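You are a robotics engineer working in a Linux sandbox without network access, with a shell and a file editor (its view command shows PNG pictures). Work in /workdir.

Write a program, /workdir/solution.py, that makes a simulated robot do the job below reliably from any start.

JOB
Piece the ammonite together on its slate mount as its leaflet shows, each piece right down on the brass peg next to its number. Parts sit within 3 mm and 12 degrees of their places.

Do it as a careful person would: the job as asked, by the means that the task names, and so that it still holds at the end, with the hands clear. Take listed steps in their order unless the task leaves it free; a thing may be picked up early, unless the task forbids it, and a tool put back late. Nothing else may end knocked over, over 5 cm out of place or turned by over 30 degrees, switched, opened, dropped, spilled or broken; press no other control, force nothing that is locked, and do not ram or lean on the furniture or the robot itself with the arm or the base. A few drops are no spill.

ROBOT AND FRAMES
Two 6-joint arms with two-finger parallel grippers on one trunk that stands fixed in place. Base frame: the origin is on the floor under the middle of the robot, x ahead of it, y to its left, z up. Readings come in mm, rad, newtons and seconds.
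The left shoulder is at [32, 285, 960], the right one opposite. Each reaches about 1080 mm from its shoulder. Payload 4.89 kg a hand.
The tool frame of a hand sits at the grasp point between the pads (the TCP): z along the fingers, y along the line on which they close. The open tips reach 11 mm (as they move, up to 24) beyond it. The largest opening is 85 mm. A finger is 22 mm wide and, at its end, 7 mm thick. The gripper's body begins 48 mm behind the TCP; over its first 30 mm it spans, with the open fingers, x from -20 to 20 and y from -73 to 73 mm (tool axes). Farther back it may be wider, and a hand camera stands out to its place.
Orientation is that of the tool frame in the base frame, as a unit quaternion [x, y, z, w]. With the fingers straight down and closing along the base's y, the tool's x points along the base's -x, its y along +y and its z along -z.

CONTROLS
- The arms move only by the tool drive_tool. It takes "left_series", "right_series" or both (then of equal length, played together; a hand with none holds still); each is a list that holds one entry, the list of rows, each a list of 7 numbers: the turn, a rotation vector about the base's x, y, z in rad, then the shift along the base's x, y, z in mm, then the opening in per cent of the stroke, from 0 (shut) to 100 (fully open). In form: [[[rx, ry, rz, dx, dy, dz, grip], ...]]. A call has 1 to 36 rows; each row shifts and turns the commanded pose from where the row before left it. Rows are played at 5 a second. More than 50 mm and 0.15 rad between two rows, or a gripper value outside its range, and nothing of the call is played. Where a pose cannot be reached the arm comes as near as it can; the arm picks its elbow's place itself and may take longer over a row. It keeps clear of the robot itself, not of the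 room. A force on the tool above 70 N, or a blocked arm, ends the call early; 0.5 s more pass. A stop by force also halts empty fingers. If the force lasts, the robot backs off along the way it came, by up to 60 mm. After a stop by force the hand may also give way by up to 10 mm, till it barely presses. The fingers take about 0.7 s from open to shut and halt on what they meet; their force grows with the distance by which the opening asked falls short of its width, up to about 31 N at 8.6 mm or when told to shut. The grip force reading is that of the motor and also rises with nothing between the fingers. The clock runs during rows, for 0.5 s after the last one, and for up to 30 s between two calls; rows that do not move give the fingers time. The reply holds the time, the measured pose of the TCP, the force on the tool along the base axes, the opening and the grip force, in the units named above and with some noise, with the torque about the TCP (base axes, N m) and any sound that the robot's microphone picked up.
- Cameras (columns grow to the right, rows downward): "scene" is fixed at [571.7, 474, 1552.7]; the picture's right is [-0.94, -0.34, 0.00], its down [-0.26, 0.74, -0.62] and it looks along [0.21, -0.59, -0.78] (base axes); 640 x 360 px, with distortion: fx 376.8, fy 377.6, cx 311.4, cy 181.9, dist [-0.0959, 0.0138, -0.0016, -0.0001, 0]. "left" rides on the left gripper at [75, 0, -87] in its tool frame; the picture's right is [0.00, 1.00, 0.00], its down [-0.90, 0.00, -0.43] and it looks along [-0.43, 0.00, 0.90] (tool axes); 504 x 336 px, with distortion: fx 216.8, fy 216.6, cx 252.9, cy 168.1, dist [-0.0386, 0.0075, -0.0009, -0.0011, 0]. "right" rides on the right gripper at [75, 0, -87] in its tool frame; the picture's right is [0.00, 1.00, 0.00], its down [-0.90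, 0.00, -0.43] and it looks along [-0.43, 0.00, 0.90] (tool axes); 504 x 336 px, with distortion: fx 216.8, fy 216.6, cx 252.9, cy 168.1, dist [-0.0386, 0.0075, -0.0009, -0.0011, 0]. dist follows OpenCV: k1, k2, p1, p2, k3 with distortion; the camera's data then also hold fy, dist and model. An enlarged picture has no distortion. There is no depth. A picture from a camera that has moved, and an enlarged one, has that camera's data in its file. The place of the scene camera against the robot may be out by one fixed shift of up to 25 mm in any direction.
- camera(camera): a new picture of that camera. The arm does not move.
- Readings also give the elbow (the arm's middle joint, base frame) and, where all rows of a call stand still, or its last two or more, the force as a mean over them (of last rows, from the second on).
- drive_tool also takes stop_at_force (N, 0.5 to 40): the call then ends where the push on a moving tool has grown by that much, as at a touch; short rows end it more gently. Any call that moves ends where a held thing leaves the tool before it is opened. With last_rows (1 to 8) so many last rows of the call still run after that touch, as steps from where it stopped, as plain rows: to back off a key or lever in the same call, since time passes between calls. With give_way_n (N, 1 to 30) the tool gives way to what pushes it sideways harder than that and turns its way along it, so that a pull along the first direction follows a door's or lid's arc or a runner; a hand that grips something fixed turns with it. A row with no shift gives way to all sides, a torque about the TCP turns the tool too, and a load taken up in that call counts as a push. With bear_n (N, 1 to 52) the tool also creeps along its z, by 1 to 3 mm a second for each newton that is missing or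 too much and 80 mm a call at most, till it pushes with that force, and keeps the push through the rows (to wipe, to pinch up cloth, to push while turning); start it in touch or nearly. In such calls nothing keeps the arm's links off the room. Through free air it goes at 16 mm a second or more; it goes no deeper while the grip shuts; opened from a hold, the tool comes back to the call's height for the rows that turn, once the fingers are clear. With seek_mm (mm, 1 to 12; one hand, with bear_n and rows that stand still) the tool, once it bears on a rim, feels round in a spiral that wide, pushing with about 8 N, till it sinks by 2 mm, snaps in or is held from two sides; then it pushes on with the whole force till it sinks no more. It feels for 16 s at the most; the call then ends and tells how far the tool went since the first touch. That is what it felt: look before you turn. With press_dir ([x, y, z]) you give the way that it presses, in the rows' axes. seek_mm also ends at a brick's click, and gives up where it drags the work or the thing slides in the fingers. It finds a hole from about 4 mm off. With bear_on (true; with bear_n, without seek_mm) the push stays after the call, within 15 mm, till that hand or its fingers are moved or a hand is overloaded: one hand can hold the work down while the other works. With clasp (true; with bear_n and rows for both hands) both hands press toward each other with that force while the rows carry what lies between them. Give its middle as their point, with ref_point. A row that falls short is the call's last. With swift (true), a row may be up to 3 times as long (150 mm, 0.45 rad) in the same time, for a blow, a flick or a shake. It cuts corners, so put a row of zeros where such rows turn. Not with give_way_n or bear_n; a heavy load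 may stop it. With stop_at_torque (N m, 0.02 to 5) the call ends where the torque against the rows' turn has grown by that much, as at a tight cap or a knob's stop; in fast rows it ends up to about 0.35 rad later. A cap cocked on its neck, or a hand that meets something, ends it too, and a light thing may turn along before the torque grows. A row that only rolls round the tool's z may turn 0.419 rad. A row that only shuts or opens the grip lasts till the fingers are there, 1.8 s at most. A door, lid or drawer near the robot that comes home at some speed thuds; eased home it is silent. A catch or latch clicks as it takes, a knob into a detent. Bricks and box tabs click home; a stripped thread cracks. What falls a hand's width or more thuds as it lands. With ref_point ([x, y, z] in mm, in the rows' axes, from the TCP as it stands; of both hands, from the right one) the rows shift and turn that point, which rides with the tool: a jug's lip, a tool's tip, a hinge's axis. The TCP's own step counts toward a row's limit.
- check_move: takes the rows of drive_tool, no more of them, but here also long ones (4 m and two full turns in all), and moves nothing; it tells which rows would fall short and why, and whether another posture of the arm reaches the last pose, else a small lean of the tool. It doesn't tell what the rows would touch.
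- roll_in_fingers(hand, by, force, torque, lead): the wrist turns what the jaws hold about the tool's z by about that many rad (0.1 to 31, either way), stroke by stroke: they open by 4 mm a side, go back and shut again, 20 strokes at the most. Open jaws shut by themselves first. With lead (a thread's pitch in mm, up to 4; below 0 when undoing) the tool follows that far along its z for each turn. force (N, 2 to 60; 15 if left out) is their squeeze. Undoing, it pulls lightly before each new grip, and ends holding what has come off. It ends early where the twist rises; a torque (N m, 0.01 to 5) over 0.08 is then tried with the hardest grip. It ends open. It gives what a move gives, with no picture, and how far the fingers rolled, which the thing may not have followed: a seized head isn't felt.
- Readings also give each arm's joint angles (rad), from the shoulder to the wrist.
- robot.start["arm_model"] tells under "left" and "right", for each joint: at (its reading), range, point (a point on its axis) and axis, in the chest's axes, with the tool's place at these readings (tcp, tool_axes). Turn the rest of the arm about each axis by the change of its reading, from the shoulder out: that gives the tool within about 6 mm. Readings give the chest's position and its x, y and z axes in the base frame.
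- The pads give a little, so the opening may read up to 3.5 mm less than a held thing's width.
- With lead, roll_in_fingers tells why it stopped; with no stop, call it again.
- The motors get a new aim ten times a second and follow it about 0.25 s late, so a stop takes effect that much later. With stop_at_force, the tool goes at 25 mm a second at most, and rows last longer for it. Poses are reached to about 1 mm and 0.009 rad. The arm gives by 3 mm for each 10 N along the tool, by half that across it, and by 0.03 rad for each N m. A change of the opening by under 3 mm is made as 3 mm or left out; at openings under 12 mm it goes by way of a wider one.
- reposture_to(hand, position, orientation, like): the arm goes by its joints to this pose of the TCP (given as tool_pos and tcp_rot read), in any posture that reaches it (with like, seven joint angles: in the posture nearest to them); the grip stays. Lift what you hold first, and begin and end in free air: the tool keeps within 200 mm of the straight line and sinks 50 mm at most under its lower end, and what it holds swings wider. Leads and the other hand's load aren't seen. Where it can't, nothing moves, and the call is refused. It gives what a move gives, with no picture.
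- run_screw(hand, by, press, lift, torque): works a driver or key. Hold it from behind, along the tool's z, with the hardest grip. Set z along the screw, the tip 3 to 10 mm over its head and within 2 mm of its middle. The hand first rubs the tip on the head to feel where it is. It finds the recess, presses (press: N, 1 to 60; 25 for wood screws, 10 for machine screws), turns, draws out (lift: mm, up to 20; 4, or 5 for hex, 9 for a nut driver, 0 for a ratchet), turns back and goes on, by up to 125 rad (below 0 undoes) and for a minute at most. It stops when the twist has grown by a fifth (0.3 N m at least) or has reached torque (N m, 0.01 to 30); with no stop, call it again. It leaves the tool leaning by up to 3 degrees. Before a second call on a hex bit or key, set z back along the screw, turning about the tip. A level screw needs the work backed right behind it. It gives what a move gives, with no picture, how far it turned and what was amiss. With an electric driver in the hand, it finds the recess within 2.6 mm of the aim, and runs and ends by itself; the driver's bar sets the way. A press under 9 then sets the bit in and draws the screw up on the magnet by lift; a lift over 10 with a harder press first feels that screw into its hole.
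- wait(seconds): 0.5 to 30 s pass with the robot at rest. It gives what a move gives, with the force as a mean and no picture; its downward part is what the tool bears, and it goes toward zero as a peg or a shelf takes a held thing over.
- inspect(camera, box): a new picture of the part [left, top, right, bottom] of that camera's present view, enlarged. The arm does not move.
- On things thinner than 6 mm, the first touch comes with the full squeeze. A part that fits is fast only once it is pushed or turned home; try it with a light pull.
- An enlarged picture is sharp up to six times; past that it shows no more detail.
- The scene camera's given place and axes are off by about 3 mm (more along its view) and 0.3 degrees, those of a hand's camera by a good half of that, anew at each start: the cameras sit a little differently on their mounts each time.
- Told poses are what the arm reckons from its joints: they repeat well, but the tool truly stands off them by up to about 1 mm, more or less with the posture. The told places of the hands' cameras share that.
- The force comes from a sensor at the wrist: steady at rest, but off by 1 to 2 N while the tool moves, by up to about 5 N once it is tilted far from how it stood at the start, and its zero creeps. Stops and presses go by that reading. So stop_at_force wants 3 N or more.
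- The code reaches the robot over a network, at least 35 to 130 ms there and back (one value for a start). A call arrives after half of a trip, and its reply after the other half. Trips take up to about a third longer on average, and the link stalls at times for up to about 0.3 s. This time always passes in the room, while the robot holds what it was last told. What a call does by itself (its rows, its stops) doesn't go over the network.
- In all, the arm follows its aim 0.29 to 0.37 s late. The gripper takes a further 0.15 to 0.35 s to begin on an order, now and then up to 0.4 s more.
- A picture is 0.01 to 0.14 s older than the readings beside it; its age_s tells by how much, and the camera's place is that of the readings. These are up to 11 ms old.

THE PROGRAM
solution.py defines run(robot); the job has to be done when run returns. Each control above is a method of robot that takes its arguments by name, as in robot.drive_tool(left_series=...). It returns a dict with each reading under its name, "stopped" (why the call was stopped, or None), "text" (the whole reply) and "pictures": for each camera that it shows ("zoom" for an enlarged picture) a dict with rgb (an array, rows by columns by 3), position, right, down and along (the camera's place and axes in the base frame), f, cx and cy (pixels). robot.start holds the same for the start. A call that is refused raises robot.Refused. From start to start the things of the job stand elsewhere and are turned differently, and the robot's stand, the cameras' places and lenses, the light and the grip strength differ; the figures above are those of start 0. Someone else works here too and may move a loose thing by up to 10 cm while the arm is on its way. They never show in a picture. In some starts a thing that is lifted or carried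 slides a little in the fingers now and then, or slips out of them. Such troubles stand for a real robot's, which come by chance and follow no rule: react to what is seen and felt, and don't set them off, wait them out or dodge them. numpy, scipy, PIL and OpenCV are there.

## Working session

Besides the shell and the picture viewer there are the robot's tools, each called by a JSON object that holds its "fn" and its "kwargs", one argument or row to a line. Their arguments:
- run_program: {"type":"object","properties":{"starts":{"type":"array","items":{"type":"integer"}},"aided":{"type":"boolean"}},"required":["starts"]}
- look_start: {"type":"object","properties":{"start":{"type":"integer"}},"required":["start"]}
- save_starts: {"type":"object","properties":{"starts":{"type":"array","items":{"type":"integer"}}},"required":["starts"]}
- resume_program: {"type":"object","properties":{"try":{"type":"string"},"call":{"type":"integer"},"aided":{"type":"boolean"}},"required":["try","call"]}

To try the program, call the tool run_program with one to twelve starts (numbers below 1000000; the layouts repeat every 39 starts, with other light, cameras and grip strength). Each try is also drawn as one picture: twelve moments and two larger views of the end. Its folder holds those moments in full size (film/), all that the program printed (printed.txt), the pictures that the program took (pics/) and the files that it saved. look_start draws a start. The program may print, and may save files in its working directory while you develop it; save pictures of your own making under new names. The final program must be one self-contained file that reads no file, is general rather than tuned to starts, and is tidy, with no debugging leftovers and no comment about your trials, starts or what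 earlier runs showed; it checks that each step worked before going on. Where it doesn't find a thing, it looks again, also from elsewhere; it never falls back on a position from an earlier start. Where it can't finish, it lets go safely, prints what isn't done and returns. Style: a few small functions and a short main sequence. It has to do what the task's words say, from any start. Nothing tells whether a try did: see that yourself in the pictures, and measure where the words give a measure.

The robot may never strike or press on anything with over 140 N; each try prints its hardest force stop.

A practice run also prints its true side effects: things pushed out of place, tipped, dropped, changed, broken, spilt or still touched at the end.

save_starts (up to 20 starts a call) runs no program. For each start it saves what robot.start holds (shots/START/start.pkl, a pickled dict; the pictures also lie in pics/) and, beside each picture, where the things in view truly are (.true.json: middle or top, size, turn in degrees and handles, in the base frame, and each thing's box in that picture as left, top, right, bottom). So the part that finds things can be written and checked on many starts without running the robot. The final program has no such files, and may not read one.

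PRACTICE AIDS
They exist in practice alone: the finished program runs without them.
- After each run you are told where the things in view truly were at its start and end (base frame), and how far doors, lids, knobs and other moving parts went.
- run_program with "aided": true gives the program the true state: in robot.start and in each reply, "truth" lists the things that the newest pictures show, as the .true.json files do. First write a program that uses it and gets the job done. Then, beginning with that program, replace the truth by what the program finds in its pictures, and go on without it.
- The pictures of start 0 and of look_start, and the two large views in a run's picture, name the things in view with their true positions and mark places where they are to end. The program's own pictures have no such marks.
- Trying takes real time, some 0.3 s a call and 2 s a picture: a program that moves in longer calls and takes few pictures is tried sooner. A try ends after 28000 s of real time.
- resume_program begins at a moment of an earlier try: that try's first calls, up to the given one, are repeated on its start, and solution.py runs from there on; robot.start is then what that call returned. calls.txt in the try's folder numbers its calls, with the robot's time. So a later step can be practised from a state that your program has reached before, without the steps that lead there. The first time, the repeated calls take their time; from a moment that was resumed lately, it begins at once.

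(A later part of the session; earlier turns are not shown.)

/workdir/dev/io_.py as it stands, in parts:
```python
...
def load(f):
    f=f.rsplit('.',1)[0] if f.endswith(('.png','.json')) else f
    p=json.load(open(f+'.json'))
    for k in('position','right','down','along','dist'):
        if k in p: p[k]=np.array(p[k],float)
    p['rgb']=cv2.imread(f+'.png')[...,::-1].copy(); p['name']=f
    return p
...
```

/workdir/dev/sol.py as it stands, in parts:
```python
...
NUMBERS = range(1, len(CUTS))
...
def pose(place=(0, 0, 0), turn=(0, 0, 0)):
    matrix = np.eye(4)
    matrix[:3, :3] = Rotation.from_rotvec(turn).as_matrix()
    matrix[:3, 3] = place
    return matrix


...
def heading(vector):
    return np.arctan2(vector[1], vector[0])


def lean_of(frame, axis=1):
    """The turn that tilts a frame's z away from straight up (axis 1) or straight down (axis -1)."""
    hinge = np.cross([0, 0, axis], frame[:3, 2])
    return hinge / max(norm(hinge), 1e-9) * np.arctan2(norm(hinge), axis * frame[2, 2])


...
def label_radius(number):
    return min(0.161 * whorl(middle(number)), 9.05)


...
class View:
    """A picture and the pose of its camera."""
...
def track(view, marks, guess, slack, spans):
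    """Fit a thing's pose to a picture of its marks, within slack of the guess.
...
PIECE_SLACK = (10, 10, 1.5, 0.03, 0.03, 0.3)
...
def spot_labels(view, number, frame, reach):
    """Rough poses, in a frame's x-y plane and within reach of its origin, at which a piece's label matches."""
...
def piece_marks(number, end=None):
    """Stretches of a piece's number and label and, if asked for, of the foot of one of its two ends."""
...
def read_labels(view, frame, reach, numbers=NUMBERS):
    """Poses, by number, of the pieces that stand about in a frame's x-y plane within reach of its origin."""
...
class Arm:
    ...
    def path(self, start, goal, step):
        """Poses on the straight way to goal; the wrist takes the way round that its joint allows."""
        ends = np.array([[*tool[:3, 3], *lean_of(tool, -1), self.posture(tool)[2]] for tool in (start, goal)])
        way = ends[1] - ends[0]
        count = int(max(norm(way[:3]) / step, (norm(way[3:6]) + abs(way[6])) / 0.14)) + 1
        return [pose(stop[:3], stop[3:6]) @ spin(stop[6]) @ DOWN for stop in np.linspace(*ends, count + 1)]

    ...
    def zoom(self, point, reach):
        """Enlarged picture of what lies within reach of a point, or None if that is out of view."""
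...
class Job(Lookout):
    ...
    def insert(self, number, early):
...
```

{"fn": "run_program", "kwargs": {
  "starts": [0,3,7,10],
  "aided": true
}}

```text
start 0: the program ran to its end; ended at 1061 s after 615 calls; force stops 0; side effects: none; picture: runs/014_start0/film.png
truly, at the start (base frame, mm): slate mount middle [846.0, -48.0, 754.0], turned -90.0 degrees; ammonite piece middle [691.0, -188.0, 750.0], turned 148.0 degrees; ammonite piece middle [989.0, 190.0, 750.0], turned -165.0 degrees; ammonite piece middle [686.0, -352.0, 751.0], turned -95.0 degrees; ammonite piece middle [1000.0, 80.0, 751.0], turned -165.0 degrees; ammonite piece middle [726.0, 241.0, 752.0], turned 52.0 degrees; ammonite piece middle [903.0, -247.0, 753.0], turned 143.0 degrees; ammonite piece middle [955.0, -386.0, 754.0], turned 171.0 degrees; ammonite piece middle [851.0, 130.0, 754.0], turned -116.0 degrees; ammonite piece middle [884.0, -323.0, 755.0], turned -170.0 degrees; ammonite piece middle [918.0, 179.0, 756.0], turned -162.0 degrees; ammonite piece middle [713.0, -260.0, 757.0], turned 154.0 degrees; ammonite piece middle [806.0, 230.0, 758.0], turned -14.0 degrees; ammonite piece middle [1016.0, -233.0, 759.0], turned 177.0 degrees; ammonite piece middle [702.0, 131.0, 760.0], turned -136.0 degrees
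truly, at the end (base frame, mm): slate mount middle [846.0, -49.0, 754.0], turned -90.0 degrees; ammonite piece middle [858.0, -12.0, 768.0], turned 92.0 degrees; ammonite piece middle [836.0, -20.0, 768.0], turned 142.0 degrees; ammonite piece middle [826.0, -44.0, 769.0], turned -177.0 degrees; ammonite piece middle [835.0, -70.0, 769.0], turned -132.0 degrees; ammonite piece middle [862.0, -82.0, 770.0], turned -89.0 degrees; ammonite piece middle [890.0, -74.0, 771.0], turned -49.0 degrees; ammonite piece middle [907.0, -49.0, 772.0], turned -10.0 degrees; ammonite piece middle [906.0, -17.0, 772.0], turned 28.0 degrees; ammonite piece middle [884.0, 10.0, 773.0], turned 62.0 degrees; ammonite piece middle [850.0, 19.0, 774.0], turned 99.0 degrees; ammonite piece middle [816.0, 5.0, 775.0], turned 132.0 degrees; ammonite piece middle [793.0, -24.0, 776.0], turned 166.0 degrees; ammonite piece middle [792.0, -63.0, 777.0], turned -164.0 degrees; ammonite piece middle [811.0, -101.0, 778.0], turned -130.0 degrees
 [783. -76. 758.]
  in hand [ 0.06 -0.01 -0.04] [ 0.  -0.1  0. ] 48.0 [-0.7, -0.4, -1.2]
  mount [ 6 72] [ 0.44 -0.27 -1.05]
  in hand [ 0.22  0.1  -0.09] [ 0.1 -0.4  0.6] 48.0 [-0.1, -1.1, -1.4]
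  down [-0.68 -0.46  2.25] [0.1, 2.7, 3.3] None
  in hand [-0.57 -1.04  0.7 ] [-0.7  0.8 -0.6] 48.0 [0.1, 2.7, 3.3]
  let go at [-0.5  -0.94  2.96]
  RESULT 13 [-0.12 -0.15  2.59] [ 0.1  0.1 -0.8]
Setback: piece 13 is not down on its peg
  mount [ 53 153] [-0.32  0.55  2.62]
  RESULT 1 [-0.4   0.77  0.24] [-0.3  0.8  0. ]
  RESULT 2 [-0.14 -0.29 -0.31] [-0.1  0.2  3.1]
  RESULT 3 [-0.55 -0.16 -0.41] [ 0.   0.9 -1.7]
  RESULT 4 [ 0.25 -0.42  0.03] [ 0.2 -0.  -0.5]
  RESULT 5 [ 0.19 -0.58  0.37] [ 0.1 -0.2 -0.2]
  RESULT 6 [-0.5  -0.29  0.12] [-0.1 -0.3  0.1]
  RESULT 7 [-1.07 -0.07  0.8 ] [-0.1 -0.1  0.3]
  RESULT 8 [-0.82  0.21  0.52] [-0.3 -0.   1.2]
  RESULT 9 [ 0.55  0.57 -0.1 ] [-0.5  0.  -1. ]
  RESULT 10 [-0.04  0.87 -0.03] [0.  0.  0.5]
  RESULT 11 [0.19 0.18 0.02] [-0.6  0.4 -0.9]
  RESULT 12 [ 0.89  0.07 -0.18] [ 0.7 -0.1  0.2]
  RESULT 13 [ 0.43 -0.3   0.19] [-0.7 -1.1 -1. ]
plan 14 right 1.9(p-0 c0 y174 l0.52 e2 w52) None 1005.9
  exact [-0.3  0.5 -0.4] [700.2 130.1 741. ] [-0.3  0.3  0. ]
  gripped 50.4 52 True [-0.4, 0.1, 1.3] None
  in hand [-0.25 -0.3   0.09] [ 0.  -0.2  0.1] 50.4 [-0.3, -0.2, -2.1]
  carry at 34 27 [700. 130. 747.] [ 810. -116.  759.]
  in hand [0.01 0.02 0.01] [ 0.1 -0.   0. ] 50.4 [-0.3, -0.3, -2.4]
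  mount [ 9 72] [ 0.13 -0.09 -0.9 ]
  in hand [ 0.07  0.03 -0.03] [ 0.  -0.1  0.1] 50.4 [-0.5, -0.9, -1.6]
  down [-0.07  0.45  0.81] [0.1, 0.9, 0.9] None
  in hand [-0.1  -0.55  0.3 ] [-0.5  0.1  0.1] 50.4 [0.1, 0.9, 0.9]
  let go at [ 0.29 -0.05  1.3 ]
  RESULT 14 [0.71 0.07 0.8 ] [-0.1 -0.4  0.2]
  mount [  0 169] [-0.15  0.18  1.32]
  RESULT 1 [-0.42  0.69 -0.05] [-0.1  0.6 -0. ]
  RESULT 2 [-0.15 -0.37 -0.7 ] [-0.1 -0.2  3.1]
  RESULT 3 [-0.58 -0.1  -0.55] [-0.   0.6 -1.7]
  RESULT 4 [ 0.26 -0.38 -0.35] [-0.1 -0.  -0.4]
  RESULT 5 [ 0.15 -0.63 -0.12] [-0.2  0.1 -0.2]
  RESULT 6 [-0.57 -0.38 -0.48] [-0.4  0.1  0.1]
  RESULT 7 [-1.02 -0.04  0.11] [0.1 0.3 0.3]
  RESULT 8 [-0.88  0.26  0.03] [0.  0.2 1.2]
  RESULT 9 [ 0.48  0.61 -0.41] [-0.2  0.1 -1.1]
  RESULT 10 [-0.09  0.81 -0.13] [ 0.3 -0.2  0.4]
  RESULT 11 [0.18 0.26 0.15] [-0.5  0.1 -0.8]
  RESULT 12 [ 0.95  0.13 -0.12] [ 0.6 -0.6  0.2]
  RESULT 13 [ 0.44 -0.13  0.12] [-0.7 -1.4 -1. ]
  RESULT 14 [ 0.83  0.14 -0.43] [-0.6 -0.7  0.1]
All pieces are on their pegs.
CLOCK 1061.0

start 3: the program ran to its end; ended at 1172 s after 634 calls; force stops 0; side effects: none; picture: runs/014_start3/film.png
truly, at the start (base frame, mm): slate mount middle [872.0, 70.0, 754.0], turned -88.0 degrees; ammonite piece middle [787.0, -108.0, 750.0], turned 134.0 degrees; ammonite piece middle [992.0, 314.0, 750.0], turned -174.0 degrees; ammonite piece middle [694.0, -189.0, 751.0], turned 108.0 degrees; ammonite piece middle [941.0, 349.0, 751.0], turned -26.0 degrees; ammonite piece middle [818.0, 384.0, 752.0], turned -142.0 degrees; ammonite piece middle [884.0, -189.0, 753.0], turned -72.0 degrees; ammonite piece middle [1043.0, -241.0, 754.0], turned 175.0 degrees; ammonite piece middle [813.0, 299.0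, 754.0], turned -61.0 degrees; ammonite piece middle [783.0, -237.0, 755.0], turned -173.0 degrees; ammonite piece middle [899.0, 269.0, 756.0], turned -157.0 degrees; ammonite piece middle [652.0, -82.0, 757.0], turned 70.0 degrees; ammonite piece middle [723.0, 322.0, 758.0], turned 80.0 degrees; ammonite piece middle [1023.0, -150.0, 759.0], turned -158.0 degrees; ammonite piece middle [704.0, 212.0, 760.0], turned -153.0 degrees
truly, at the end (base frame, mm): slate mount middle [872.0, 70.0, 754.0], turned -88.0 degrees; ammonite piece middle [884.0, 107.0, 768.0], turned 97.0 degrees; ammonite piece middle [861.0, 98.0, 768.0], turned 144.0 degrees; ammonite piece middle [852.0, 73.0, 769.0], turned -174.0 degrees; ammonite piece middle [863.0, 48.0, 769.0], turned -129.0 degrees; ammonite piece middle [889.0, 37.0, 770.0], turned -91.0 degrees; ammonite piece middle [917.0, 45.0, 771.0], turned -46.0 degrees; ammonite piece middle [934.0, 71.0, 772.0], turned -8.0 degrees; ammonite piece middle [931.0, 103.0, 772.0], turned 29.0 degrees; ammonite piece middle [909.0, 129.0, 773.0], turned 64.0 degrees; ammonite piece middle [874.0, 138.0, 774.0], turned 100.0 degrees; ammonite piece middle [840.0, 123.0, 775.0], turned 133.0 degrees; ammonite piece middle [818.0, 92.0, 776.0], turned 167.0 degrees; ammonite piece middle [818.0, 54.0, 777.0], turned -162.0 degrees; ammonite piece middle [838.0, 18.0, 778.0], turned -129.0 degrees
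44.3 [-0.2, 0.2, 0.5]
  let go at [0.46 0.72 0.13]
  RESULT 12 [ 0.12 -0.29  0.36] [-0.1 -0.1 -0.3]
  stray 13 [867. 114. 748.] -0.01 6
plan 13 right 4.7(p-20 c0 y-96 l0.24 e0 w57) (array([ 933., -161.,  741.]), array([0., 0., 1.])) 1051.8
  gripped 57.6 57 True [0.9, -0.3, 1.1] None
  carry at 20 5 [1020. -151.  748.] [ 933. -161.  741.]
  set down [ 0.2 -0.2  1.2] stopped in row 7 (right hand): the force on the tool changed
plan 13 right 2.1(p-0 c4 y174 l0.46 e2 w48) None 1080.9
  exact [-0.   0.6 -0.7] [ 935.  -159.8  741.1] [-0.2  0.3  0. ]
  gripped 47.9 48 True [-0.3, -0.7, 1.3] None
  in hand [-0.26  0.45 -1.04] [0.4 0.4 0.3] 47.9 [0.4, -0.3, -2.4]
  carry at 33 22 [ 935. -160.  746.] [811.  40. 758.]
  in hand [ 0.01  0.05 -0.05] [ 0. -0.  0.] 47.9 [0.2, -0.5, -0.7]
  mount [ 7 72] [-0.41  0.66  0.72]
  in hand [ 0.16 -0.53  0.3 ] [-0.5 -0.3  0.8] 47.9 [-0.2, -0.4, -0.8]
  down [ 0.21 -0.87  0.99] [-0.8, -0.5, -0.8] None
  in hand [-0.22 -0.47  0.32] [-0.3  0.3 -0.3] 47.9 [-0.8, -0.5, -0.8]
  let go at [-0.33 -1.38  0.68]
  RESULT 13 [-0.12 -0.79  0.15] [-0.2 -0.4 -1. ]
plan 14 left 1.9(p-0 c0 y174 l0.52 e2 w52) None 1117.8
  exact [-0.1  1.2 -0.9] [703.6 211.4 740.3] [-0.1  0.3  0. ]
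  gripped 50.4 52 True [0.0, 0.1, -0.5] None
  in hand [ 0.23 -0.36 -0.59] [ 0.1  0.4 -0.7] 50.4 [-0.6, 0.8, -2.3]
  carry at 34 28 [703. 211. 746.] [839.   2. 759.]
  in hand [-0.    0.11 -0.06] [ 0.1 -0.  -0. ] 50.4 [-0.5, 0.5, -2.3]
  mount [ 8 70] [ 0.53 -0.19 -1.64]
  in hand [ 0.13  0.39 -0.23] [ 0.3 -0.2  0.2] 50.4 [-0.5, 0.4, -2.2]
  down [0.77 0.16 1.17] [-2.3, -1.5, -0.7] None
  in hand [-0.04 -0.7   0.4 ] [-0.5 -0.   0.1] 50.4 [-2.3, -1.5, -0.7]
  let go at [-0.14 -0.1   1.73]
  RESULT 14 [-0.13 -0.82  1.14] [-0.5 -0.6 -0.1]
  mount [  1 193] [-0.17 -0.7   1.08]
  RESULT 1 [-0.14 -0.04 -0.14] [0.2 0.3 2.9]
  RESULT 2 [-0.04 -0.33 -0.52] [ 0.  -0.4  3.5]
  RESULT 3 [-0.64 -0.03 -0.65] [-0.3  0.5 -0.5]
  RESULT 4 [-0.72  0.09 -0.46] [-0.2  0.1  0.2]
  RESULT 5 [-0.09 -0.24 -0.32] [-0.2  0.2 -4. ]
  RESULT 6 [ 0.06  0.49 -0.7 ] [-0.3  0.4  0.9]
  RESULT 7 [-0.25 -0.04 -0.04] [0.1 0.4 0.4]
  RESULT 8 [-0.86  0.11 -0.2 ] [0.2 0.4 0.1]
  RESULT 9 [ 0.35 -0.1  -0.56] [ 0.1  0.1 -0.6]
  RESULT 10 [ 0.75  0.03 -0.1 ] [ 0.4 -0.2 -0.1]
  RESULT 11 [ 0.44 -0.07  0.17] [-0.6 -0.1 -1.3]
  RESULT 12 [0.82 0.72 0.04] [ 0.7 -0.6 -0.4]
  RESULT 13 [ 0.16 -0.81  0.36] [-0.8 -1.  -1.3]
  RESULT 14 [-0.23 -0.98 -0.37] [-0.8 -0.7 -0.1]
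All pieces are on their pegs.
CLOCK 1172.0

start 7: the program ran to its end; ended at 1023 s after 551 calls; force stops 0; side effects: none; picture: runs/014_start7/film.png
truly, at the start (base frame, mm): slate mount middle [824.0, -20.0, 754.0], turned -95.0 degrees; ammonite piece middle [872.0, -188.0, 750.0], turned 156.0 degrees; ammonite piece middle [887.0, 297.0, 750.0], turned -145.0 degrees; ammonite piece middle [744.0, -290.0, 751.0], turned 65.0 degrees; ammonite piece middle [1030.0, 174.0, 751.0], turned -45.0 degrees; ammonite piece middle [749.0, 271.0, 752.0], turned 80.0 degrees; ammonite piece middle [991.0, -175.0, 753.0], turned 145.0 degrees; ammonite piece middle [972.0, -391.0, 754.0], turned -137.0 degrees; ammonite piece middle [812.0, 190.0, 754.0], turned -161.0 degrees; ammonite piece middle [835.0, -381.0, 755.0], turned 153.0 degrees; ammonite piece middle [890.0, 167.0, 756.0], turned -52.0 degrees; ammonite piece middle [758.0, -218.0, 757.0], turned -134.0 degrees; ammonite piece middle [821.0, 260.0, 758.0], turned -86.0 degrees; ammonite piece middle [891.0, -289.0, 759.0], turned 161.0 degrees; ammonite piece middle [733.0, 166.0, 760.0], turned 5.0 degrees
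truly, at the end (base frame, mm): slate mount middle [824.0, -20.0, 754.0], turned -95.0 degrees; ammonite piece middle [839.0, 16.0, 768.0], turned 86.0 degrees; ammonite piece middle [816.0, 9.0, 768.0], turned 134.0 degrees; ammonite piece middle [804.0, -14.0, 769.0], turned -180.0 degrees; ammonite piece middle [812.0, -41.0, 769.0], turned -135.0 degrees; ammonite piece middle [837.0, -55.0, 770.0], turned -97.0 degrees; ammonite piece middle [866.0, -50.0, 771.0], turned -54.0 degrees; ammonite piece middle [886.0, -25.0, 772.0], turned -15.0 degrees; ammonite piece middle [886.0, 7.0, 772.0], turned 23.0 degrees; ammonite piece middle [835.0, -381.0, 755.0], turned 153.0 degrees; ammonite piece middle [890.0, 167.0, 756.0], turned -52.0 degrees; ammonite piece middle [758.0, -218.0, 757.0], turned -134.0 degrees; ammonite piece middle [821.0, 260.0, 758.0], turned -86.0 degrees; ammonite piece middle [891.0, -289.0, 759.0], turned 161.0 degrees; ammonite piece middle [733.0, 166.0, 760.0], turned 5.0 degrees
. -54. 758.]
  in hand [ 0.05  0.06 -0.07] [ 0.  -0.1  0. ] 29.5 [0.5, 0.2, 1.0]
  mount [105  85] [-0.16  1.08  0.72]
  in hand [-0.02 -0.24  0.16] [-0.3  0.   0.1] 29.5 [1.8, -0.2, 0.3]
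  down [ 0.12 -0.41  0.01] [0.2, 1.8, 4.5] None
  in hand [-0.01  0.25 -0.17] [0.3 0.  0. ] 29.5 [0.2, 1.8, 4.5]
  let go at [ 0.15 -0.2  -0.27]
  RESULT 6 [ 0.08 -0.35 -0.2 ] [-0.3  0.3  0.2]
plan 7 right 0.6(p5 c0 y-6 l0.43 e0 w33) None 502.5
  exact [ 0.  -0.4 -0.1] [ 969.8 -392.2  740.8] [ 0.1  0.2 -0. ]
  gripped 32.4 33 True [0.4, -0.2, 1.7] None
  in hand [-0.1  -0.28 -0.11] [-0.1 -0.3 -0.6] 32.4 [0.7, -0.2, 0.7]
  carry at 55 50 [ 969. -392.  746.] [899. -19. 759.]
  in hand [-0.07 -0.06 -0.05] [-0.1  0.1 -0.1] 32.4 [0.1, 0.6, 1.4]
  mount [103  50] [ 0.17 -0.12 -0.14]
  in hand [-0.   -0.01 -0.01] [-0.  0. -0.] 32.4 [1.0, 0.4, 1.5]
  down [-0.34  0.26  0.11] [1.4, 0.6, 3.8] None
  in hand [-0.17  0.73  0.57] [ 0.8  0.5 -0.1] 32.4 [1.4, 0.6, 3.8]
  let go at [0.12 0.81 0.74]
  RESULT 7 [0.26 0.42 0.35] [ 0.   0.  -0.1]
plan 8 left 0.6(p5 c0 y174 l0.43 e0 w35) None 547.2
  exact [-0.2  0.2 -0.7] [811.6 188.6 740.5] [-0.2  0.   0. ]
  gripped 34.4 35 True [-0.8, -0.2, 0.8] None
  in hand [ 0.61  0.17 -0.07] [ 0.  -0.1 -0.4] 34.4 [-0.6, 0.6, -1.0]
  carry at 33 36 [811. 189. 746.] [893.  20. 758.]
  in hand [-0.    0.09 -0.05] [ 0.1  0.  -0. ] 34.4 [0.0, 0.6, -0.5]
  mount [55 32] [ 0.22 -1.35  0.36]
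  in hand [ 0.02  0.04 -0.02] [ 0.  -0.  -0.1] 34.4 [-0.2, 0.4, -0.5]
  down [0.31 0.08 6.79] [-0.3, 0.6, 1.0] stopped in row 5 (left hand): the force on the tool changed by as much
  in hand [-0.08 -0.43  0.3 ] [-0.5  0.2  0.4] 34.4 [-0.3, 0.6, 1.0]
  SEEK [0.21 1.54 0.09] d in row 3 (left hand): it sank and bears again, or is held from two sides; the commanded pose is now the measured one
  in hand [ 0.13  0.66 -0.44] [ 0.8 -0.3 -0.3] 34.4 [-0.3, 0.5, 2.0]
  let go at [-0.32  0.3  -0.74]
  RESULT 8 [-0.49  0.04 -0.39] [ 0.4 -0.2  0.4]
plan 9 right 0.0(p-0 c0 y-6 l0.19 e0 w38) (array([ 743., -112.,  759.]), array([0., 0., 1.])) 599.1
  MOVED 9 None
  stray 9 [ 831. -376.  751.] 0.07 6
  stray 9 [ 597. -310.  748.] 0.01 6
  stray 9 [ 858. -502.  748.] -0.19 6
  stray 9 [ 888. -292.  757.] -0.05 6
  stray 9 [ 891. -289.  757.] -0.05 6
  stray 9 [ 618. -478.  748.] -0.01 6
  stray 9 [ 582. -178.  748.] -0.02 6
  stray 9 [ 873. -556.  790.] -0.29 6
  stray 9 [1092. -277.  787.] -0.0 6
Not done (piece 9 was not found); pieces not fitted: [9, 10, 11, 12, 13, 14]
CLOCK 1023.1

start 10: the program ran to its end; ended at 967 s after 541 calls; force stops 0; side effects: none; picture: runs/014_start10/film.png
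truly, at the start (base frame, mm): slate mount middle [861.0, 18.0, 754.0], turned -92.0 degrees; ammonite piece middle [801.0, -145.0, 750.0], turned -18.0 degrees; ammonite piece middle [930.0, 334.0, 750.0], turned 151.0 degrees; ammonite piece middle [731.0, -237.0, 751.0], turned 17.0 degrees; ammonite piece middle [1019.0, 242.0, 751.0], turned 118.0 degrees; ammonite piece middle [861.0, 366.0, 752.0], turned 174.0 degrees; ammonite piece middle [827.0, -234.0, 753.0], turned 169.0 degrees; ammonite piece middle [1103.0, -284.0, 754.0], turned -113.0 degrees; ammonite piece middle [696.0, 92.0, 754.0], turned -155.0 degrees; ammonite piece middle [864.0, -312.0, 755.0], turned 166.0 degrees; ammonite piece middle [907.0, 226.0, 756.0], turned -144.0 degrees; ammonite piece middle [720.0, -163.0, 757.0], turned 136.0 degrees; ammonite piece middle [749.0, 269.0, 758.0], turned -167.0 degrees; ammonite piece middle [1052.0, -150.0, 759.0], turned -2.0 degrees; ammonite piece middle [696.0, 185.0, 760.0], turned -19.0 degrees
truly, at the end (base frame, mm): slate mount middle [861.0, 18.0, 754.0], turned -92.0 degrees; ammonite piece middle [875.0, 55.0, 768.0], turned 84.0 degrees; ammonite piece middle [852.0, 47.0, 768.0], turned 137.0 degrees; ammonite piece middle [841.0, 24.0, 769.0], turned -179.0 degrees; ammonite piece middle [850.0, -2.0, 769.0], turned -133.0 degrees; ammonite piece middle [875.0, -15.0, 770.0], turned -91.0 degrees; ammonite piece middle [904.0, -8.0, 771.0], turned -51.0 degrees; ammonite piece middle [922.0, 17.0, 772.0], turned -12.0 degrees; ammonite piece middle [923.0, 49.0, 772.0], turned 25.0 degrees; ammonite piece middle [901.0, 76.0, 773.0], turned 61.0 degrees; ammonite piece middle [868.0, 86.0, 774.0], turned 97.0 degrees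; ammonite piece middle [833.0, 74.0, 775.0], turned 129.0 degrees; ammonite piece middle [809.0, 44.0, 776.0], turned 164.0 degrees; ammonite piece middle [806.0, 6.0, 777.0], turned -165.0 degrees; ammonite piece middle [824.0, -32.0, 778.0], turned -132.0 degrees
ount [ 8 64] [ 0.11 -0.84 -1.73]
  in hand [ 0.06 -0.18  0.11] [-0.1 -0.1  0.3] 48.5 [-0.7, -0.1, -0.2]
  down [0.24 0.02 2.65] [0.0, -0.1, 3.3] None
  in hand [-0.02  0.09 -0.06] [ 0.3  0.  -0.1] 48.5 [0.0, -0.1, 3.3]
  let go at [ 0.38 -0.73  2.35]
  RESULT 13 [ 0.28 -1.03  2.5 ] [ 0.1 -0.5 -0.2]
Setback: piece 13 is not down on its peg
  mount [ 68 219] [-0.26  0.    1.81]
  RESULT 1 [-0.18  0.26 -0.04] [-0.3  0.4 -6.5]
  RESULT 2 [-0.09  0.17 -0.18] [-0.1  0.1 -0.2]
  RESULT 3 [ 0.28 -0.6  -0.22] [-0.3  0.  -2. ]
  RESULT 4 [-0.08 -0.7   0.13] [ 0.1 -0.4 -0.3]
  RESULT 5 [-0.36 -0.82  0.15] [-0.1 -0.1 -0.1]
  RESULT 6 [-1.03  0.37 -0.18] [-0.5  0.3  0.4]
  RESULT 7 [-1.17  0.02  0.3 ] [-0.1  0.1  0.2]
  RESULT 8 none
  RESULT 9 none
  RESULT 10 [ 0.72  0.19 -0.03] [ 0.2 -0.   0.1]
  RESULT 11 [0.58 0.44 0.29] [-0.2  0.1 -2.2]
  RESULT 12 [0.76 0.9  0.38] [0.8 0.1 0.7]
  RESULT 13 [ 0.68 -0.52  0.67] [-0.1 -0.5 -0.1]
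  mount [ 52 195] [-0.01 -0.1  -0.46]
  RESULT 8 none
  RESULT 9 [0.23 0.17 0.43] [-0.1 -0.4 -0.7]
  mount [ 47 235] [ 0.19  0.6  -0.02]
  RESULT 8 [ 0.19 -0.03  0.53] [ 0.1  0.1 -0.4]
plan 14 left 1.9(p-0 c0 y174 l0.52 e2 w52) None 908.2
  exact [-0.2  0.7 -1.1] [696.5 185.1 740.3] [ 0.2 -0.4  0. ]
  gripped 50.8 52 True [0.5, 0.9, 0.1] None
  in hand [-1.24 -0.07 -0.04] [-0.1  0.2  0.3] 50.8 [1.0, 1.2, -1.9]
  carry at 33 42 [696. 185. 746.] [824. -45. 758.]
  in hand [ 0.06  0.12 -0.11] [ 0.1 -0.1  0. ] 50.8 [0.8, 0.3, -1.5]
  mount [ 9 61] [-0.    0.51 -0.75]
  in hand [ 0.04 -0.5   0.26] [-0.4 -0.1  0.2] 50.8 [0.7, 0.4, -1.5]
  down [ 0.15 -0.13  1.21] [1.2, 0.5, 0.1] None
  in hand [-0.07 -0.21  0.11] [-0.1  0.1 -0.1] 50.8 [1.2, 0.5, 0.1]
  let go at [ 0.12 -1.    1.13]
  RESULT 14 [ 0.14 -0.48  0.8 ] [-0.3 -0.1 -0. ]
  mount [  2 177] [ 0.05 -0.5   0.19]
  RESULT 1 [0.04 0.66 0.71] [-0.3  0.2 -6.2]
  RESULT 2 [0.17 0.26 0.38] [-0.4 -0.2  0. ]
  RESULT 3 [ 0.01 -0.57 -0.28] [-0.2  1.  -1.8]
  RESULT 4 [-0.67 -0.7   0.14] [0.1 0.4 0.1]
  RESULT 5 [-0.59 -0.66  0.49] [0.4 0.1 0.1]
  RESULT 6 [-0.84  0.69 -0.19] [-0.1 -0.1  0.2]
  RESULT 7 [-1.36  0.44  1.03] [ 0.1 -0.1  0.2]
  RESULT 8 [-0.03  0.74  0.9 ] [-0.1 -0.2 -0.1]
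  RESULT 9 [0.55 0.43 0.11] [-0.2 -0.  -0.6]
  RESULT 10 [0.83 0.42 0.53] [-0.1 -0.2  0.3]
  RESULT 11 [0.86 0.16 0.53] [-0.9 -0.  -2. ]
  RESULT 12 [0.84 0.82 0.2 ] [0.7 0.1 0.9]
  RESULT 13 [ 0.85 -0.94  0.85] [-0.5 -0.7  0.1]
  RESULT 14 [-0.07 -0.79  0.35] [-0.3 -0.2  0.2]
All pieces are on their pegs.
CLOCK 966.7
```

```bash
cd /workdir; for s in 0 3 7 10; do echo "== $s"; grep -E "survey|Setback|MOVED|stray|STRAY|SEEK|calibrated|array" runs/014_start$s/printed.txt | cut -c1-150; done; ls runs/014_start7/pics | wc -l; grep -n "inspect" runs/014_start7/calls.txt | awk -F: '{print $2 $3}' | cut -c1-60 | sed -n '75,95p'
```

```text
== 0
calibrated left [ 0.47 -0.83 -1.22] [859.39 -41.25 757.44] -0.007590653
calibrated right [ 0.18  1.96 -0.69] [860.11 -41.36 758.91] -0.02394758
survey [1, 2, 3, 4, 5, 6, 7, 8, 9, 10, 11, 12, 13, 14]
  SEEK [ 1.57 -1.82  1.21]  stopped in row 3 (left hand): it sank and bears again, or is held from two sides; the commanded pose is now the measured o
plan 2 left 3.0(p20 c0 y-6 l0.42 e0 w22) (array([904., 114., 740.]), array([0., 0., 1.])) 154.8
  MOVED 2 [ 1. -1. -0.]
plan 2 left 3.7(p10 c0 y84 l0.20 e0 w30) (array([904., 114., 740.]), array([0., 0., 1.])) 166.8
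  SEEK [ 0.75 -1.44 -1.03]  stopped in row 3 (left hand): it sank and bears again, or is held from two sides; the commanded pose is now the measured o
plan 4 left 5.2(p30 c0 y84 l0.39 e0 w33) (array([784., 114., 741.]), array([0., 0., 1.])) 288.5
Setback: the right hand did not get where it was sent: stopped in row 4 (right hand): the held thing left the tool; the commanded pose is now the meas
plan 4 left 1.3(p-0 c0 y174 l0.29 e0 w26) (array([784., 114., 741.]), array([0., 0., 1.])) 376.1
plan 5 left 0.0(p-0 c0 y174 l0.13 e0 w29) (array([684., -26., 741.]), array([0., 0., 1.])) 458.9
  SEEK [ 2.29 -2.18  0.68] d in row 3 (left hand): it sank and bears again, or is held from two sides; the commanded pose is now the measured one
Setback: the right hand did not get where it was sent: stopped in row 7 (right hand): the held thing left the tool; the commanded pose is now the meas
  SEEK [ 2.97 -1.44  0.04] d in row 3 (left hand): it sank and bears again, or is held from two sides; the commanded pose is now the measured one
  SEEK [ 1.75 -2.2   1.24] d in row 3 (left hand): it sank and bears again, or is held from two sides; the commanded pose is now the measured one
  SEEK [ 0.82 -2.86  0.06]  stopped in row 3 (left hand): it sank and bears again, or is held from two sides; the commanded pose is now the measured o
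plan 13 right 3.5(p10 c10 y172 l0.24 e0 w52) (array([ 942., -246.,  740.]), array([0., 0., 1.])) 911.9
  MOVED 13 [-0. -0. -0.]
plan 13 right 4.5(p20 c0 y84 l0.24 e0 w57) (array([ 942., -246.,  740.]), array([0., 0., 1.])) 924.0
Setback: piece 13 is not down on its peg
== 3
calibrated left [1.85 1.71 2.21] [886.56  77.56 758.24] 0.027730089
calibrated right [0.92 1.21 0.88] [886.03  78.17 758.3 ] 0.03401091
survey [1, 2, 3, 4, 5, 6, 7, 8, 9, 10, 11, 12, 14]
plan 2 left 3.3(p-10 c0 y-96 l0.26 e0 w30) (array([893., 319., 740.]), array([0., 0., 1.])) 165.5
  SEEK [ 1.52  0.27 -0.96]  stopped in row 3 (left hand): it sank and bears again, or is held from two sides; the commanded pose is now the measured o
  SEEK [ 0.99  0.87 -0.43]  stopped in row 3 (left hand): it sank and bears again, or is held from two sides; the commanded pose is now the measured o
  SEEK [-0.81 -1.02 -0.46] d in row 3 (left hand): it sank and bears again, or is held from two sides; the commanded pose is now the measured one
plan 6 right 0.2(p-0 c0 y174 l0.14 e0 w30) (array([ 893., -181.,  740.]), array([0., 0., 1.])) 365.1
  MOVED 6 None
plan 6 right 0.1(p-0 c0 y174 l0.14 e0 w30) (array([ 893., -181.,  740.]), array([0., 0., 1.])) 381.6
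  MOVED 6 None
  MOVED 6 None
  MOVED 6 None
  MOVED 6 None
plan 7 right 4.4(p20 c0 y84 l0.34 e0 w47) (array([ 773., -141.,  741.]), array([0., 0., 1.])) 517.2
  MOVED 7 [1. 0. 1.]
plan 7 right 4.7(p30 c0 y84 l0.26 e0 w47) (array([ 753., -141.,  741.]), array([0., 0., 1.])) 532.8
  SEEK [-1.06  0.22 -0.41] , 1.0]]
Setback: the left hand did not get where it was sent: None
  SEEK [ 0.25  0.43 -0.4 ] d in row 3 (left hand): it sank and bears again, or is held from two sides; the commanded pose is now the measured one
plan 9 right 0.1(p-0 c0 y-6 l0.19 e0 w38) (array([ 733., -161.,  741.]), array([0., 0., 1.])) 684.9
  MOVED 9 None
plan 9 right 0.1(p-0 c0 y-6 l0.19 e0 w38) (array([ 733., -161.,  741.]), array([0., 0., 1.])) 703.0
  SEEK [1.83 0.57 0.66] d in row 3 (left hand): it sank and bears again, or is held from two sides; the commanded pose is now the measured one
  SEEK [2.13 0.37 0.05] d in row 3 (left hand): it sank and bears again, or is held from two sides; the commanded pose is now the measured one
  stray 13 [867. 114. 748.] -0.01 6
plan 13 right 4.7(p-20 c0 y-96 l0.24 e0 w57) (array([ 933., -161.,  741.]), array([0., 0., 1.])) 1051.8
== 7
calibrated left [-0.67 -1.18  0.43] [838.93 -14.71 758.16] 0.060182746
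calibrated right [0.39 0.95 3.49] [838.8  -13.65 758.63] 0.0805822
survey [1, 2, 3, 4, 5, 6, 7, 8, 9, 10, 11, 12, 13, 14]
  SEEK [ 1.58  1.15 -0.59] d in row 3 (left hand): it sank and bears again, or is held from two sides; the commanded pose is now the measured one
plan 4 left 5.0(p40 c0 y-6 l0.42 e0 w26) (array([943., 248., 741.]), array([0., 0., 1.])) 261.6
  MOVED 4 [ 2. -0. -1.]
plan 4 left 6.1(p30 c0 y-96 l0.35 e0 w33) (array([923., 208., 741.]), array([0., 0., 1.])) 274.8
  SEEK [ 1.1  -0.41  0.94] , 1.0]]
Setback: the left hand did not get where it was sent: None
  SEEK [-1.05 -0.7   0.43]  stopped in row 3 (left hand): it sank and bears again, or is held from two sides; the commanded pose is now the measured o
plan 6 right 2.6(p20 c0 y174 l0.31 e0 w30) (array([ 923., -212.,  740.]), array([0., 0., 1.])) 418.7
  SEEK [0.21 1.54 0.09] d in row 3 (left hand): it sank and bears again, or is held from two sides; the commanded pose is now the measured one
plan 9 right 0.0(p-0 c0 y-6 l0.19 e0 w38) (array([ 743., -112.,  759.]), array([0., 0., 1.])) 599.1
  MOVED 9 None
  stray 9 [ 831. -376.  751.] 0.07 6
  stray 9 [ 597. -310.  748.] 0.01 6
  stray 9 [ 858. -502.  748.] -0.19 6
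  stray 9 [ 888. -292.  757.] -0.05 6
  stray 9 [ 891. -289.  757.] -0.05 6
  stray 9 [ 618. -478.  748.] -0.01 6
  stray 9 [ 582. -178.  748.] -0.02 6
  stray 9 [ 873. -556.  790.] -0.29 6
  stray 9 [1092. -277.  787.] -0.0 6
== 10
calibrated left [-0.56 -0.17 -1.12] [875.88  27.23 757.69] -0.018256458
calibrated right [-1.61 -0.22  1.36] [875.68  26.7  758.42] -0.004309484
survey [1, 2, 3, 4, 5, 6, 7, 8, 9, 10, 11, 12, 13, 14]
  SEEK [-1.42  0.56  0.25]  stopped in row 3 (left hand): it sank and bears again, or is held from two sides; the commanded pose is now the measured o
plan 4 left 2.6(p20 c0 y174 l0.30 e0 w26) (array([934., 290., 740.]), array([0., 0., 1.])) 265.4
  SEEK [2.24 0.94 1.49] d in row 3 (left hand): it sank and bears again, or is held from two sides; the commanded pose is now the measured one
  SEEK [ 0.46 -0.86 -0.46] d in row 3 (right hand): it sank and bears again, or is held from two sides; the commanded pose is now the measured one
plan 7 right 8.3(p50 c-6 y1 l0.55 e0 w36) (array([1014., -290.,  740.]), array([0., 0., 1.])) 451.5
plan 9 right 0.0(p-0 c0 y-6 l0.19 e0 w38) (array([694.,  10., 740.]), array([0., 0., 1.])) 589.6
  SEEK [-1.52 -1.16  1.6 ]  stopped in row 3 (left hand): it sank and bears again, or is held from two sides; the commanded pose is now the measured o
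  SEEK [-1.75  0.33  0.51]  stopped in row 3 (left hand): it sank and bears again, or is held from two sides; the commanded pose is now the measured o
  SEEK [-0.64  1.33  1.42]  stopped in row 3 (left hand): it sank and bears again, or is held from two sides; the commanded pose is now the measured o
plan 13 right 7.0(p40 c0 y-96 l0.23 e0 w56) (array([ 914., -170.,  740.]), array([0., 0., 1.])) 807.9
Setback: piece 13 is not down on its peg
434
208 383.5 s inspect
212 390.3 s inspect
216 402.1 s inspect
217 402.4 s inspect
219 404.8 s inspect
224 409.9 s inspect
226 413.2 s inspect
229 417.1 s inspect
234 433.6 s inspect
247 462.0 s inspect
249 467.6 s inspect
251 471.5 s inspect
255 477.9 s inspect
258 486.7 s inspect
259 487.2 s inspect
261 488.9 s inspect
268 497.0 s inspect
271 500.9 s inspect
274 506.6 s inspect
276 510.4 s inspect
280 517.1 s inspect
```

```bash
cd /workdir && cat dev/io_.py dev/mont.py; ls runs/014_start7/pics | sed -n '1,6p'; awk '$2>595 && $2<640' runs/014_start7/calls.txt | cut -c1-100; awk '$2>363 && $2<400' runs/014_start3/calls.txt | cut -c1-100
```

```text
import json,glob,cv2,numpy as np,sys
sys.path.insert(0,'/workdir/dev')
from common import *
from mont import mont
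def load(f):
    f=f.rsplit('.',1)[0] if f.endswith(('.png','.json')) else f
    p=json.load(open(f+'.json'))
    for k in('position','right','down','along','dist'):
        if k in p: p[k]=np.array(p[k],float)
    p['rgb']=cv2.imread(f+'.png')[...,::-1].copy(); p['name']=f
    return p
def ortho(p,c,yaw,half,res):
    g=np.arange(-half,half,res)+res/2
    u,v=np.meshgrid(g,-g)
    cs,sn=np.cos(yaw),np.sin(yaw)
    X=np.stack([c[0]+cs*u-sn*v,c[1]+sn*u+cs*v,np.full_like(u,c[2])],-1)
    q=proj(p,X).astype(np.float32)
    return cv2.remap(p['rgb'],q[...,0],q[...,1],cv2.INTER_LINEAR)
def show(im,f='/tmp/a.png'): cv2.imwrite(f,im[...,::-1] if im.ndim==3 else im)
import sys,cv2,numpy as np
def mont(ims,cols,scale=1):
    h=max(i.shape[0] for i in ims); w=max(i.shape[1] for i in ims)
    rows=(len(ims)+cols-1)//cols
    o=np.zeros((rows*h,cols*w,3),np.uint8)
    for k,i in enumerate(ims):
        o[k//cols*h:k//cols*h+i.shape[0],k%cols*w:k%cols*w+i.shape[1]]=i
    if scale!=1: o=cv2.resize(o,None,fx=scale,fy=scale,interpolation=cv2.INTER_CUBIC if scale>1 else cv2.INTER_AREA)
    return o
if __name__=='__main__':
    out,cols,scale=sys.argv[1],int(sys.argv[2]),float(sys.argv[3])
    ims=[]
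    for f in sys.argv[4:]:
        i=cv2.imread(f); cv2.putText(i,f.split('/')[-1][:-4],(2,12),0,0.4,(0,255,0)); ims.append(i)
    cv2.imwrite(out,mont(ims,cols,scale))
000_left.json
000_left.png
000_right.json
000_right.png
000_scene.json
000_scene.png
324 595.6 s drive_tool
325 597.5 s drive_tool
326 597.6 s inspect
327 599.1 s drive_tool
328 614.1 s drive_tool
329 618.4 s drive_tool
330 621.5 s drive_tool
331 621.5 s inspect
332 625.1 s drive_tool
333 625.2 s inspect
334 627.3 s drive_tool
335 627.3 s inspect
336 630.0 s drive_tool
337 630.0 s inspect
338 632.8 s drive_tool
339 632.9 s inspect
340 636.2 s drive_tool
341 636.3 s inspect
342 639.2 s drive_tool
343 639.3 s inspect
210 363.5 s drive_tool
211 363.6 s inspect
212 365.1 s drive_tool
213 369.4 s drive_tool
214 375.3 s drive_tool
215 379.0 s drive_tool
216 379.1 s inspect
217 381.6 s drive_tool
218 381.7 s inspect
219 387.0 s drive_tool
220 390.3 s drive_tool
221 392.6 s drive_tool
222 394.9 s drive_tool
223 396.5 s drive_tool
224 397.9 s drive_tool
```

```bash
cd /workdir && ls runs/014_start7/pics | grep png | grep zoom | awk -F_ '$1>=325 && $1<=336' | tr '\n' ' '; ls runs/014_start7/pics | grep png | tail -3; cat > dev/t13.py <<'E'
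import sys; sys.path.insert(0,'/workdir/dev')
from io_ import load,mont
from sol import *
import glob
def dbg(f,at,reach=85,numbers=NUMBERS):
    v=View(load(f)); frame=pose(at)
    for number in numbers:
        marks=piece_marks(number)
        for guess in spot_labels(v,number,frame,reach):
            piece,(ink,rim)=track(v,marks,guess,PIECE_SLACK,(1.5,1,.6,.5))
            if ink>0.6*len(marks[0][0]): print(number,piece[:3,3].round(),round(np.degrees(heading(piece[:3,0]))),ink,len(marks[0][0]),rim,len(marks[1][0]),round((ink+2*rim)*label_radius(number)),np.degrees(lean_of(piece)).round())
    print('read',{k:p[:3,3].round() for k,p in read_labels(v,frame,reach).items()})
if __name__=='__main__':
    dbg(sys.argv[1],[*map(float,sys.argv[2:5])])
E
```

```text
328_zoom.png 329_zoom.png 331_zoom.png 599_zoom.png
601_zoom.png
603_zoom.png
```

```bash
cd /workdir && P=runs/014_start7/pics; ls $P | grep png | awk -F_ '$1>=300 && $1<=335' | tr '\n' ' '; python - <<'E'
import json,glob
for f in sorted(glob.glob('/workdir/runs/014_start7/pics/*zoom.json')):
    p=json.load(open(f)); 
    if p['position'][1]<-280 and p['position'][0]<900: print(f[-13:],[round(x) for x in p['position']])
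E
```

```text
301_zoom.png 302_zoom.png 304_zoom.png 311_zoom.png 314_zoom.png 317_zoom.png 319_zoom.png 324_zoom.png 328_zoom.png 329_zoom.png 331_zoom.png 039_zoom.json [528, -388, 1045]
041_zoom.json [678, -388, 1046]
044_zoom.json [808, -389, 1039]
046_zoom.json [871, -390, 1017]
156_zoom.json [809, -330, 934]
158_zoom.json [808, -328, 885]
163_zoom.json [810, -329, 867]
378_zoom.json [794, -443, 933]
380_zoom.json [748, -379, 1046]
382_zoom.json [748, -380, 1046]
384_zoom.json [597, -379, 1046]
386_zoom.json [748, -529, 1046]
390_zoom.json [853, -381, 1030]
392_zoom.json [597, -529, 1045]
397_zoom.json [848, -528, 1031]
405_zoom.json [657, -388, 914]
407_zoom.json [793, -382, 992]
409_zoom.json [754, -537, 914]
413_zoom.json [792, -384, 1044]
415_zoom.json [647, -381, 1046]
418_zoom.json [792, -533, 1043]
422_zoom.json [868, -408, 1024]
424_zoom.json [647, -530, 1046]
428_zoom.json [863, -552, 1025]
432_zoom.json [499, -381, 1046]
438_zoom.json [498, -530, 1046]
447_zoom.json [893, -561, 998]
449_zoom.json [888, -298, 998]
505_zoom.json [506, -391, 913]
507_zoom.json [644, -382, 992]
509_zoom.json [606, -537, 914]
511_zoom.json [774, -514, 928]
517_zoom.json [768, -366, 914]
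519_zoom.json [658, -504, 913]
521_zoom.json [794, -525, 992]
523_zoom.json [725, -668, 914]
525_zoom.json [893, -681, 929]
535_zoom.json [785, -400, 913]
545_zoom.json [808, -387, 914]
547_zoom.json [818, -387, 992]
554_zoom.json [788, -405, 928]
556_zoom.json [623, -364, 914]
558_zoom.json [510, -499, 914]
560_zoom.json [643, -523, 992]
562_zoom.json [570, -666, 914]
564_zoom.json [739, -682, 928]
571_zoom.json [515, -281, 914]
575_zoom.json [643, -401, 915]
577_zoom.json [803, -340, 927]
584_zoom.json [807, -508, 914]
586_zoom.json [814, -509, 993]
588_zoom.json [879, -671, 912]
```

```bash
cd /workdir && P=runs/014_start7/pics; for n in 041 378 380 382; do echo == $n; python dev/t13.py $P/${n}_zoom.png 835 -381 740; done; python dev/mont.py /tmp/m.png 3 0.9 $P/041_zoom.png $P/378_zoom.png $P/380_zoom.png $P/405_zoom.png $P/407_zoom.png $P/409_zoom.png
```

```text
== 041
5 [ 840. -377.  740.] -30 60 77 10 40 724 [ 0. -0.  0.]
6 [ 840. -376.  740.] -27 76 87 6 40 796 [-1. -1.  0.]
8 [ 837. -377.  739.] -25 57 82 9 40 679 [-0.  1.  0.]
8 [ 837. -377.  739.] 151 57 82 3 40 570 [ 0.  1. -0.]
9 [ 834. -379.  741.] 153 85 85 33 40 1367 [ 0. -1.  0.]
read {9: array([ 834., -379.,  741.])}
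== 378
5 [ 837. -377.  741.] -29 57 77 9 40 679 [ 0. -0.  0.]
6 [ 837. -376.  742.] -29 78 87 4 40 778 [-1. -1.  0.]
8 [ 836. -378.  739.] -26 56 82 7 40 634 [-1.  0.  0.]
8 [ 835. -378.  739.] 153 55 82 4 40 570 [-0.  1.  0.]
9 [ 834. -381.  742.] 154 85 85 38 40 1457 [ 1. -1.  0.]
read {9: array([ 834., -381.,  742.])}
== 380
3 [ 837. -377.  741.] -27 48 75 11 40 542 [-0. -0.  0.]
5 [ 837. -378.  740.] -30 59 77 7 40 661 [-0.  0.  0.]
6 [ 838. -376.  741.] -26 77 87 5 40 787 [-1. -1.  0.]
8 [ 835. -377.  739.] -26 62 82 5 40 652 [ 0.  1. -0.]
8 [ 835. -378.  739.] 151 56 82 3 40 561 [ 0.  1. -0.]
9 [ 833. -380.  742.] 154 85 85 38 40 1457 [ 0. -1.  0.]
read {9: array([ 833., -380.,  742.])}
== 382
5 [ 837. -378.  740.] -29 55 77 8 40 643 [-0.  0.  0.]
6 [ 838. -376.  740.] -27 76 87 5 40 778 [-0. -1.  0.]
8 [ 835. -378.  739.] -27 61 82 5 40 643 [ 0.  1. -0.]
8 [ 835. -378.  739.] 152 55 82 4 40 570 [-0.  2.  0.]
9 [ 833. -380.  742.] 154 85 85 38 40 1457 [ 0. -1.  0.]
read {9: array([ 833., -380.,  742.])}
```

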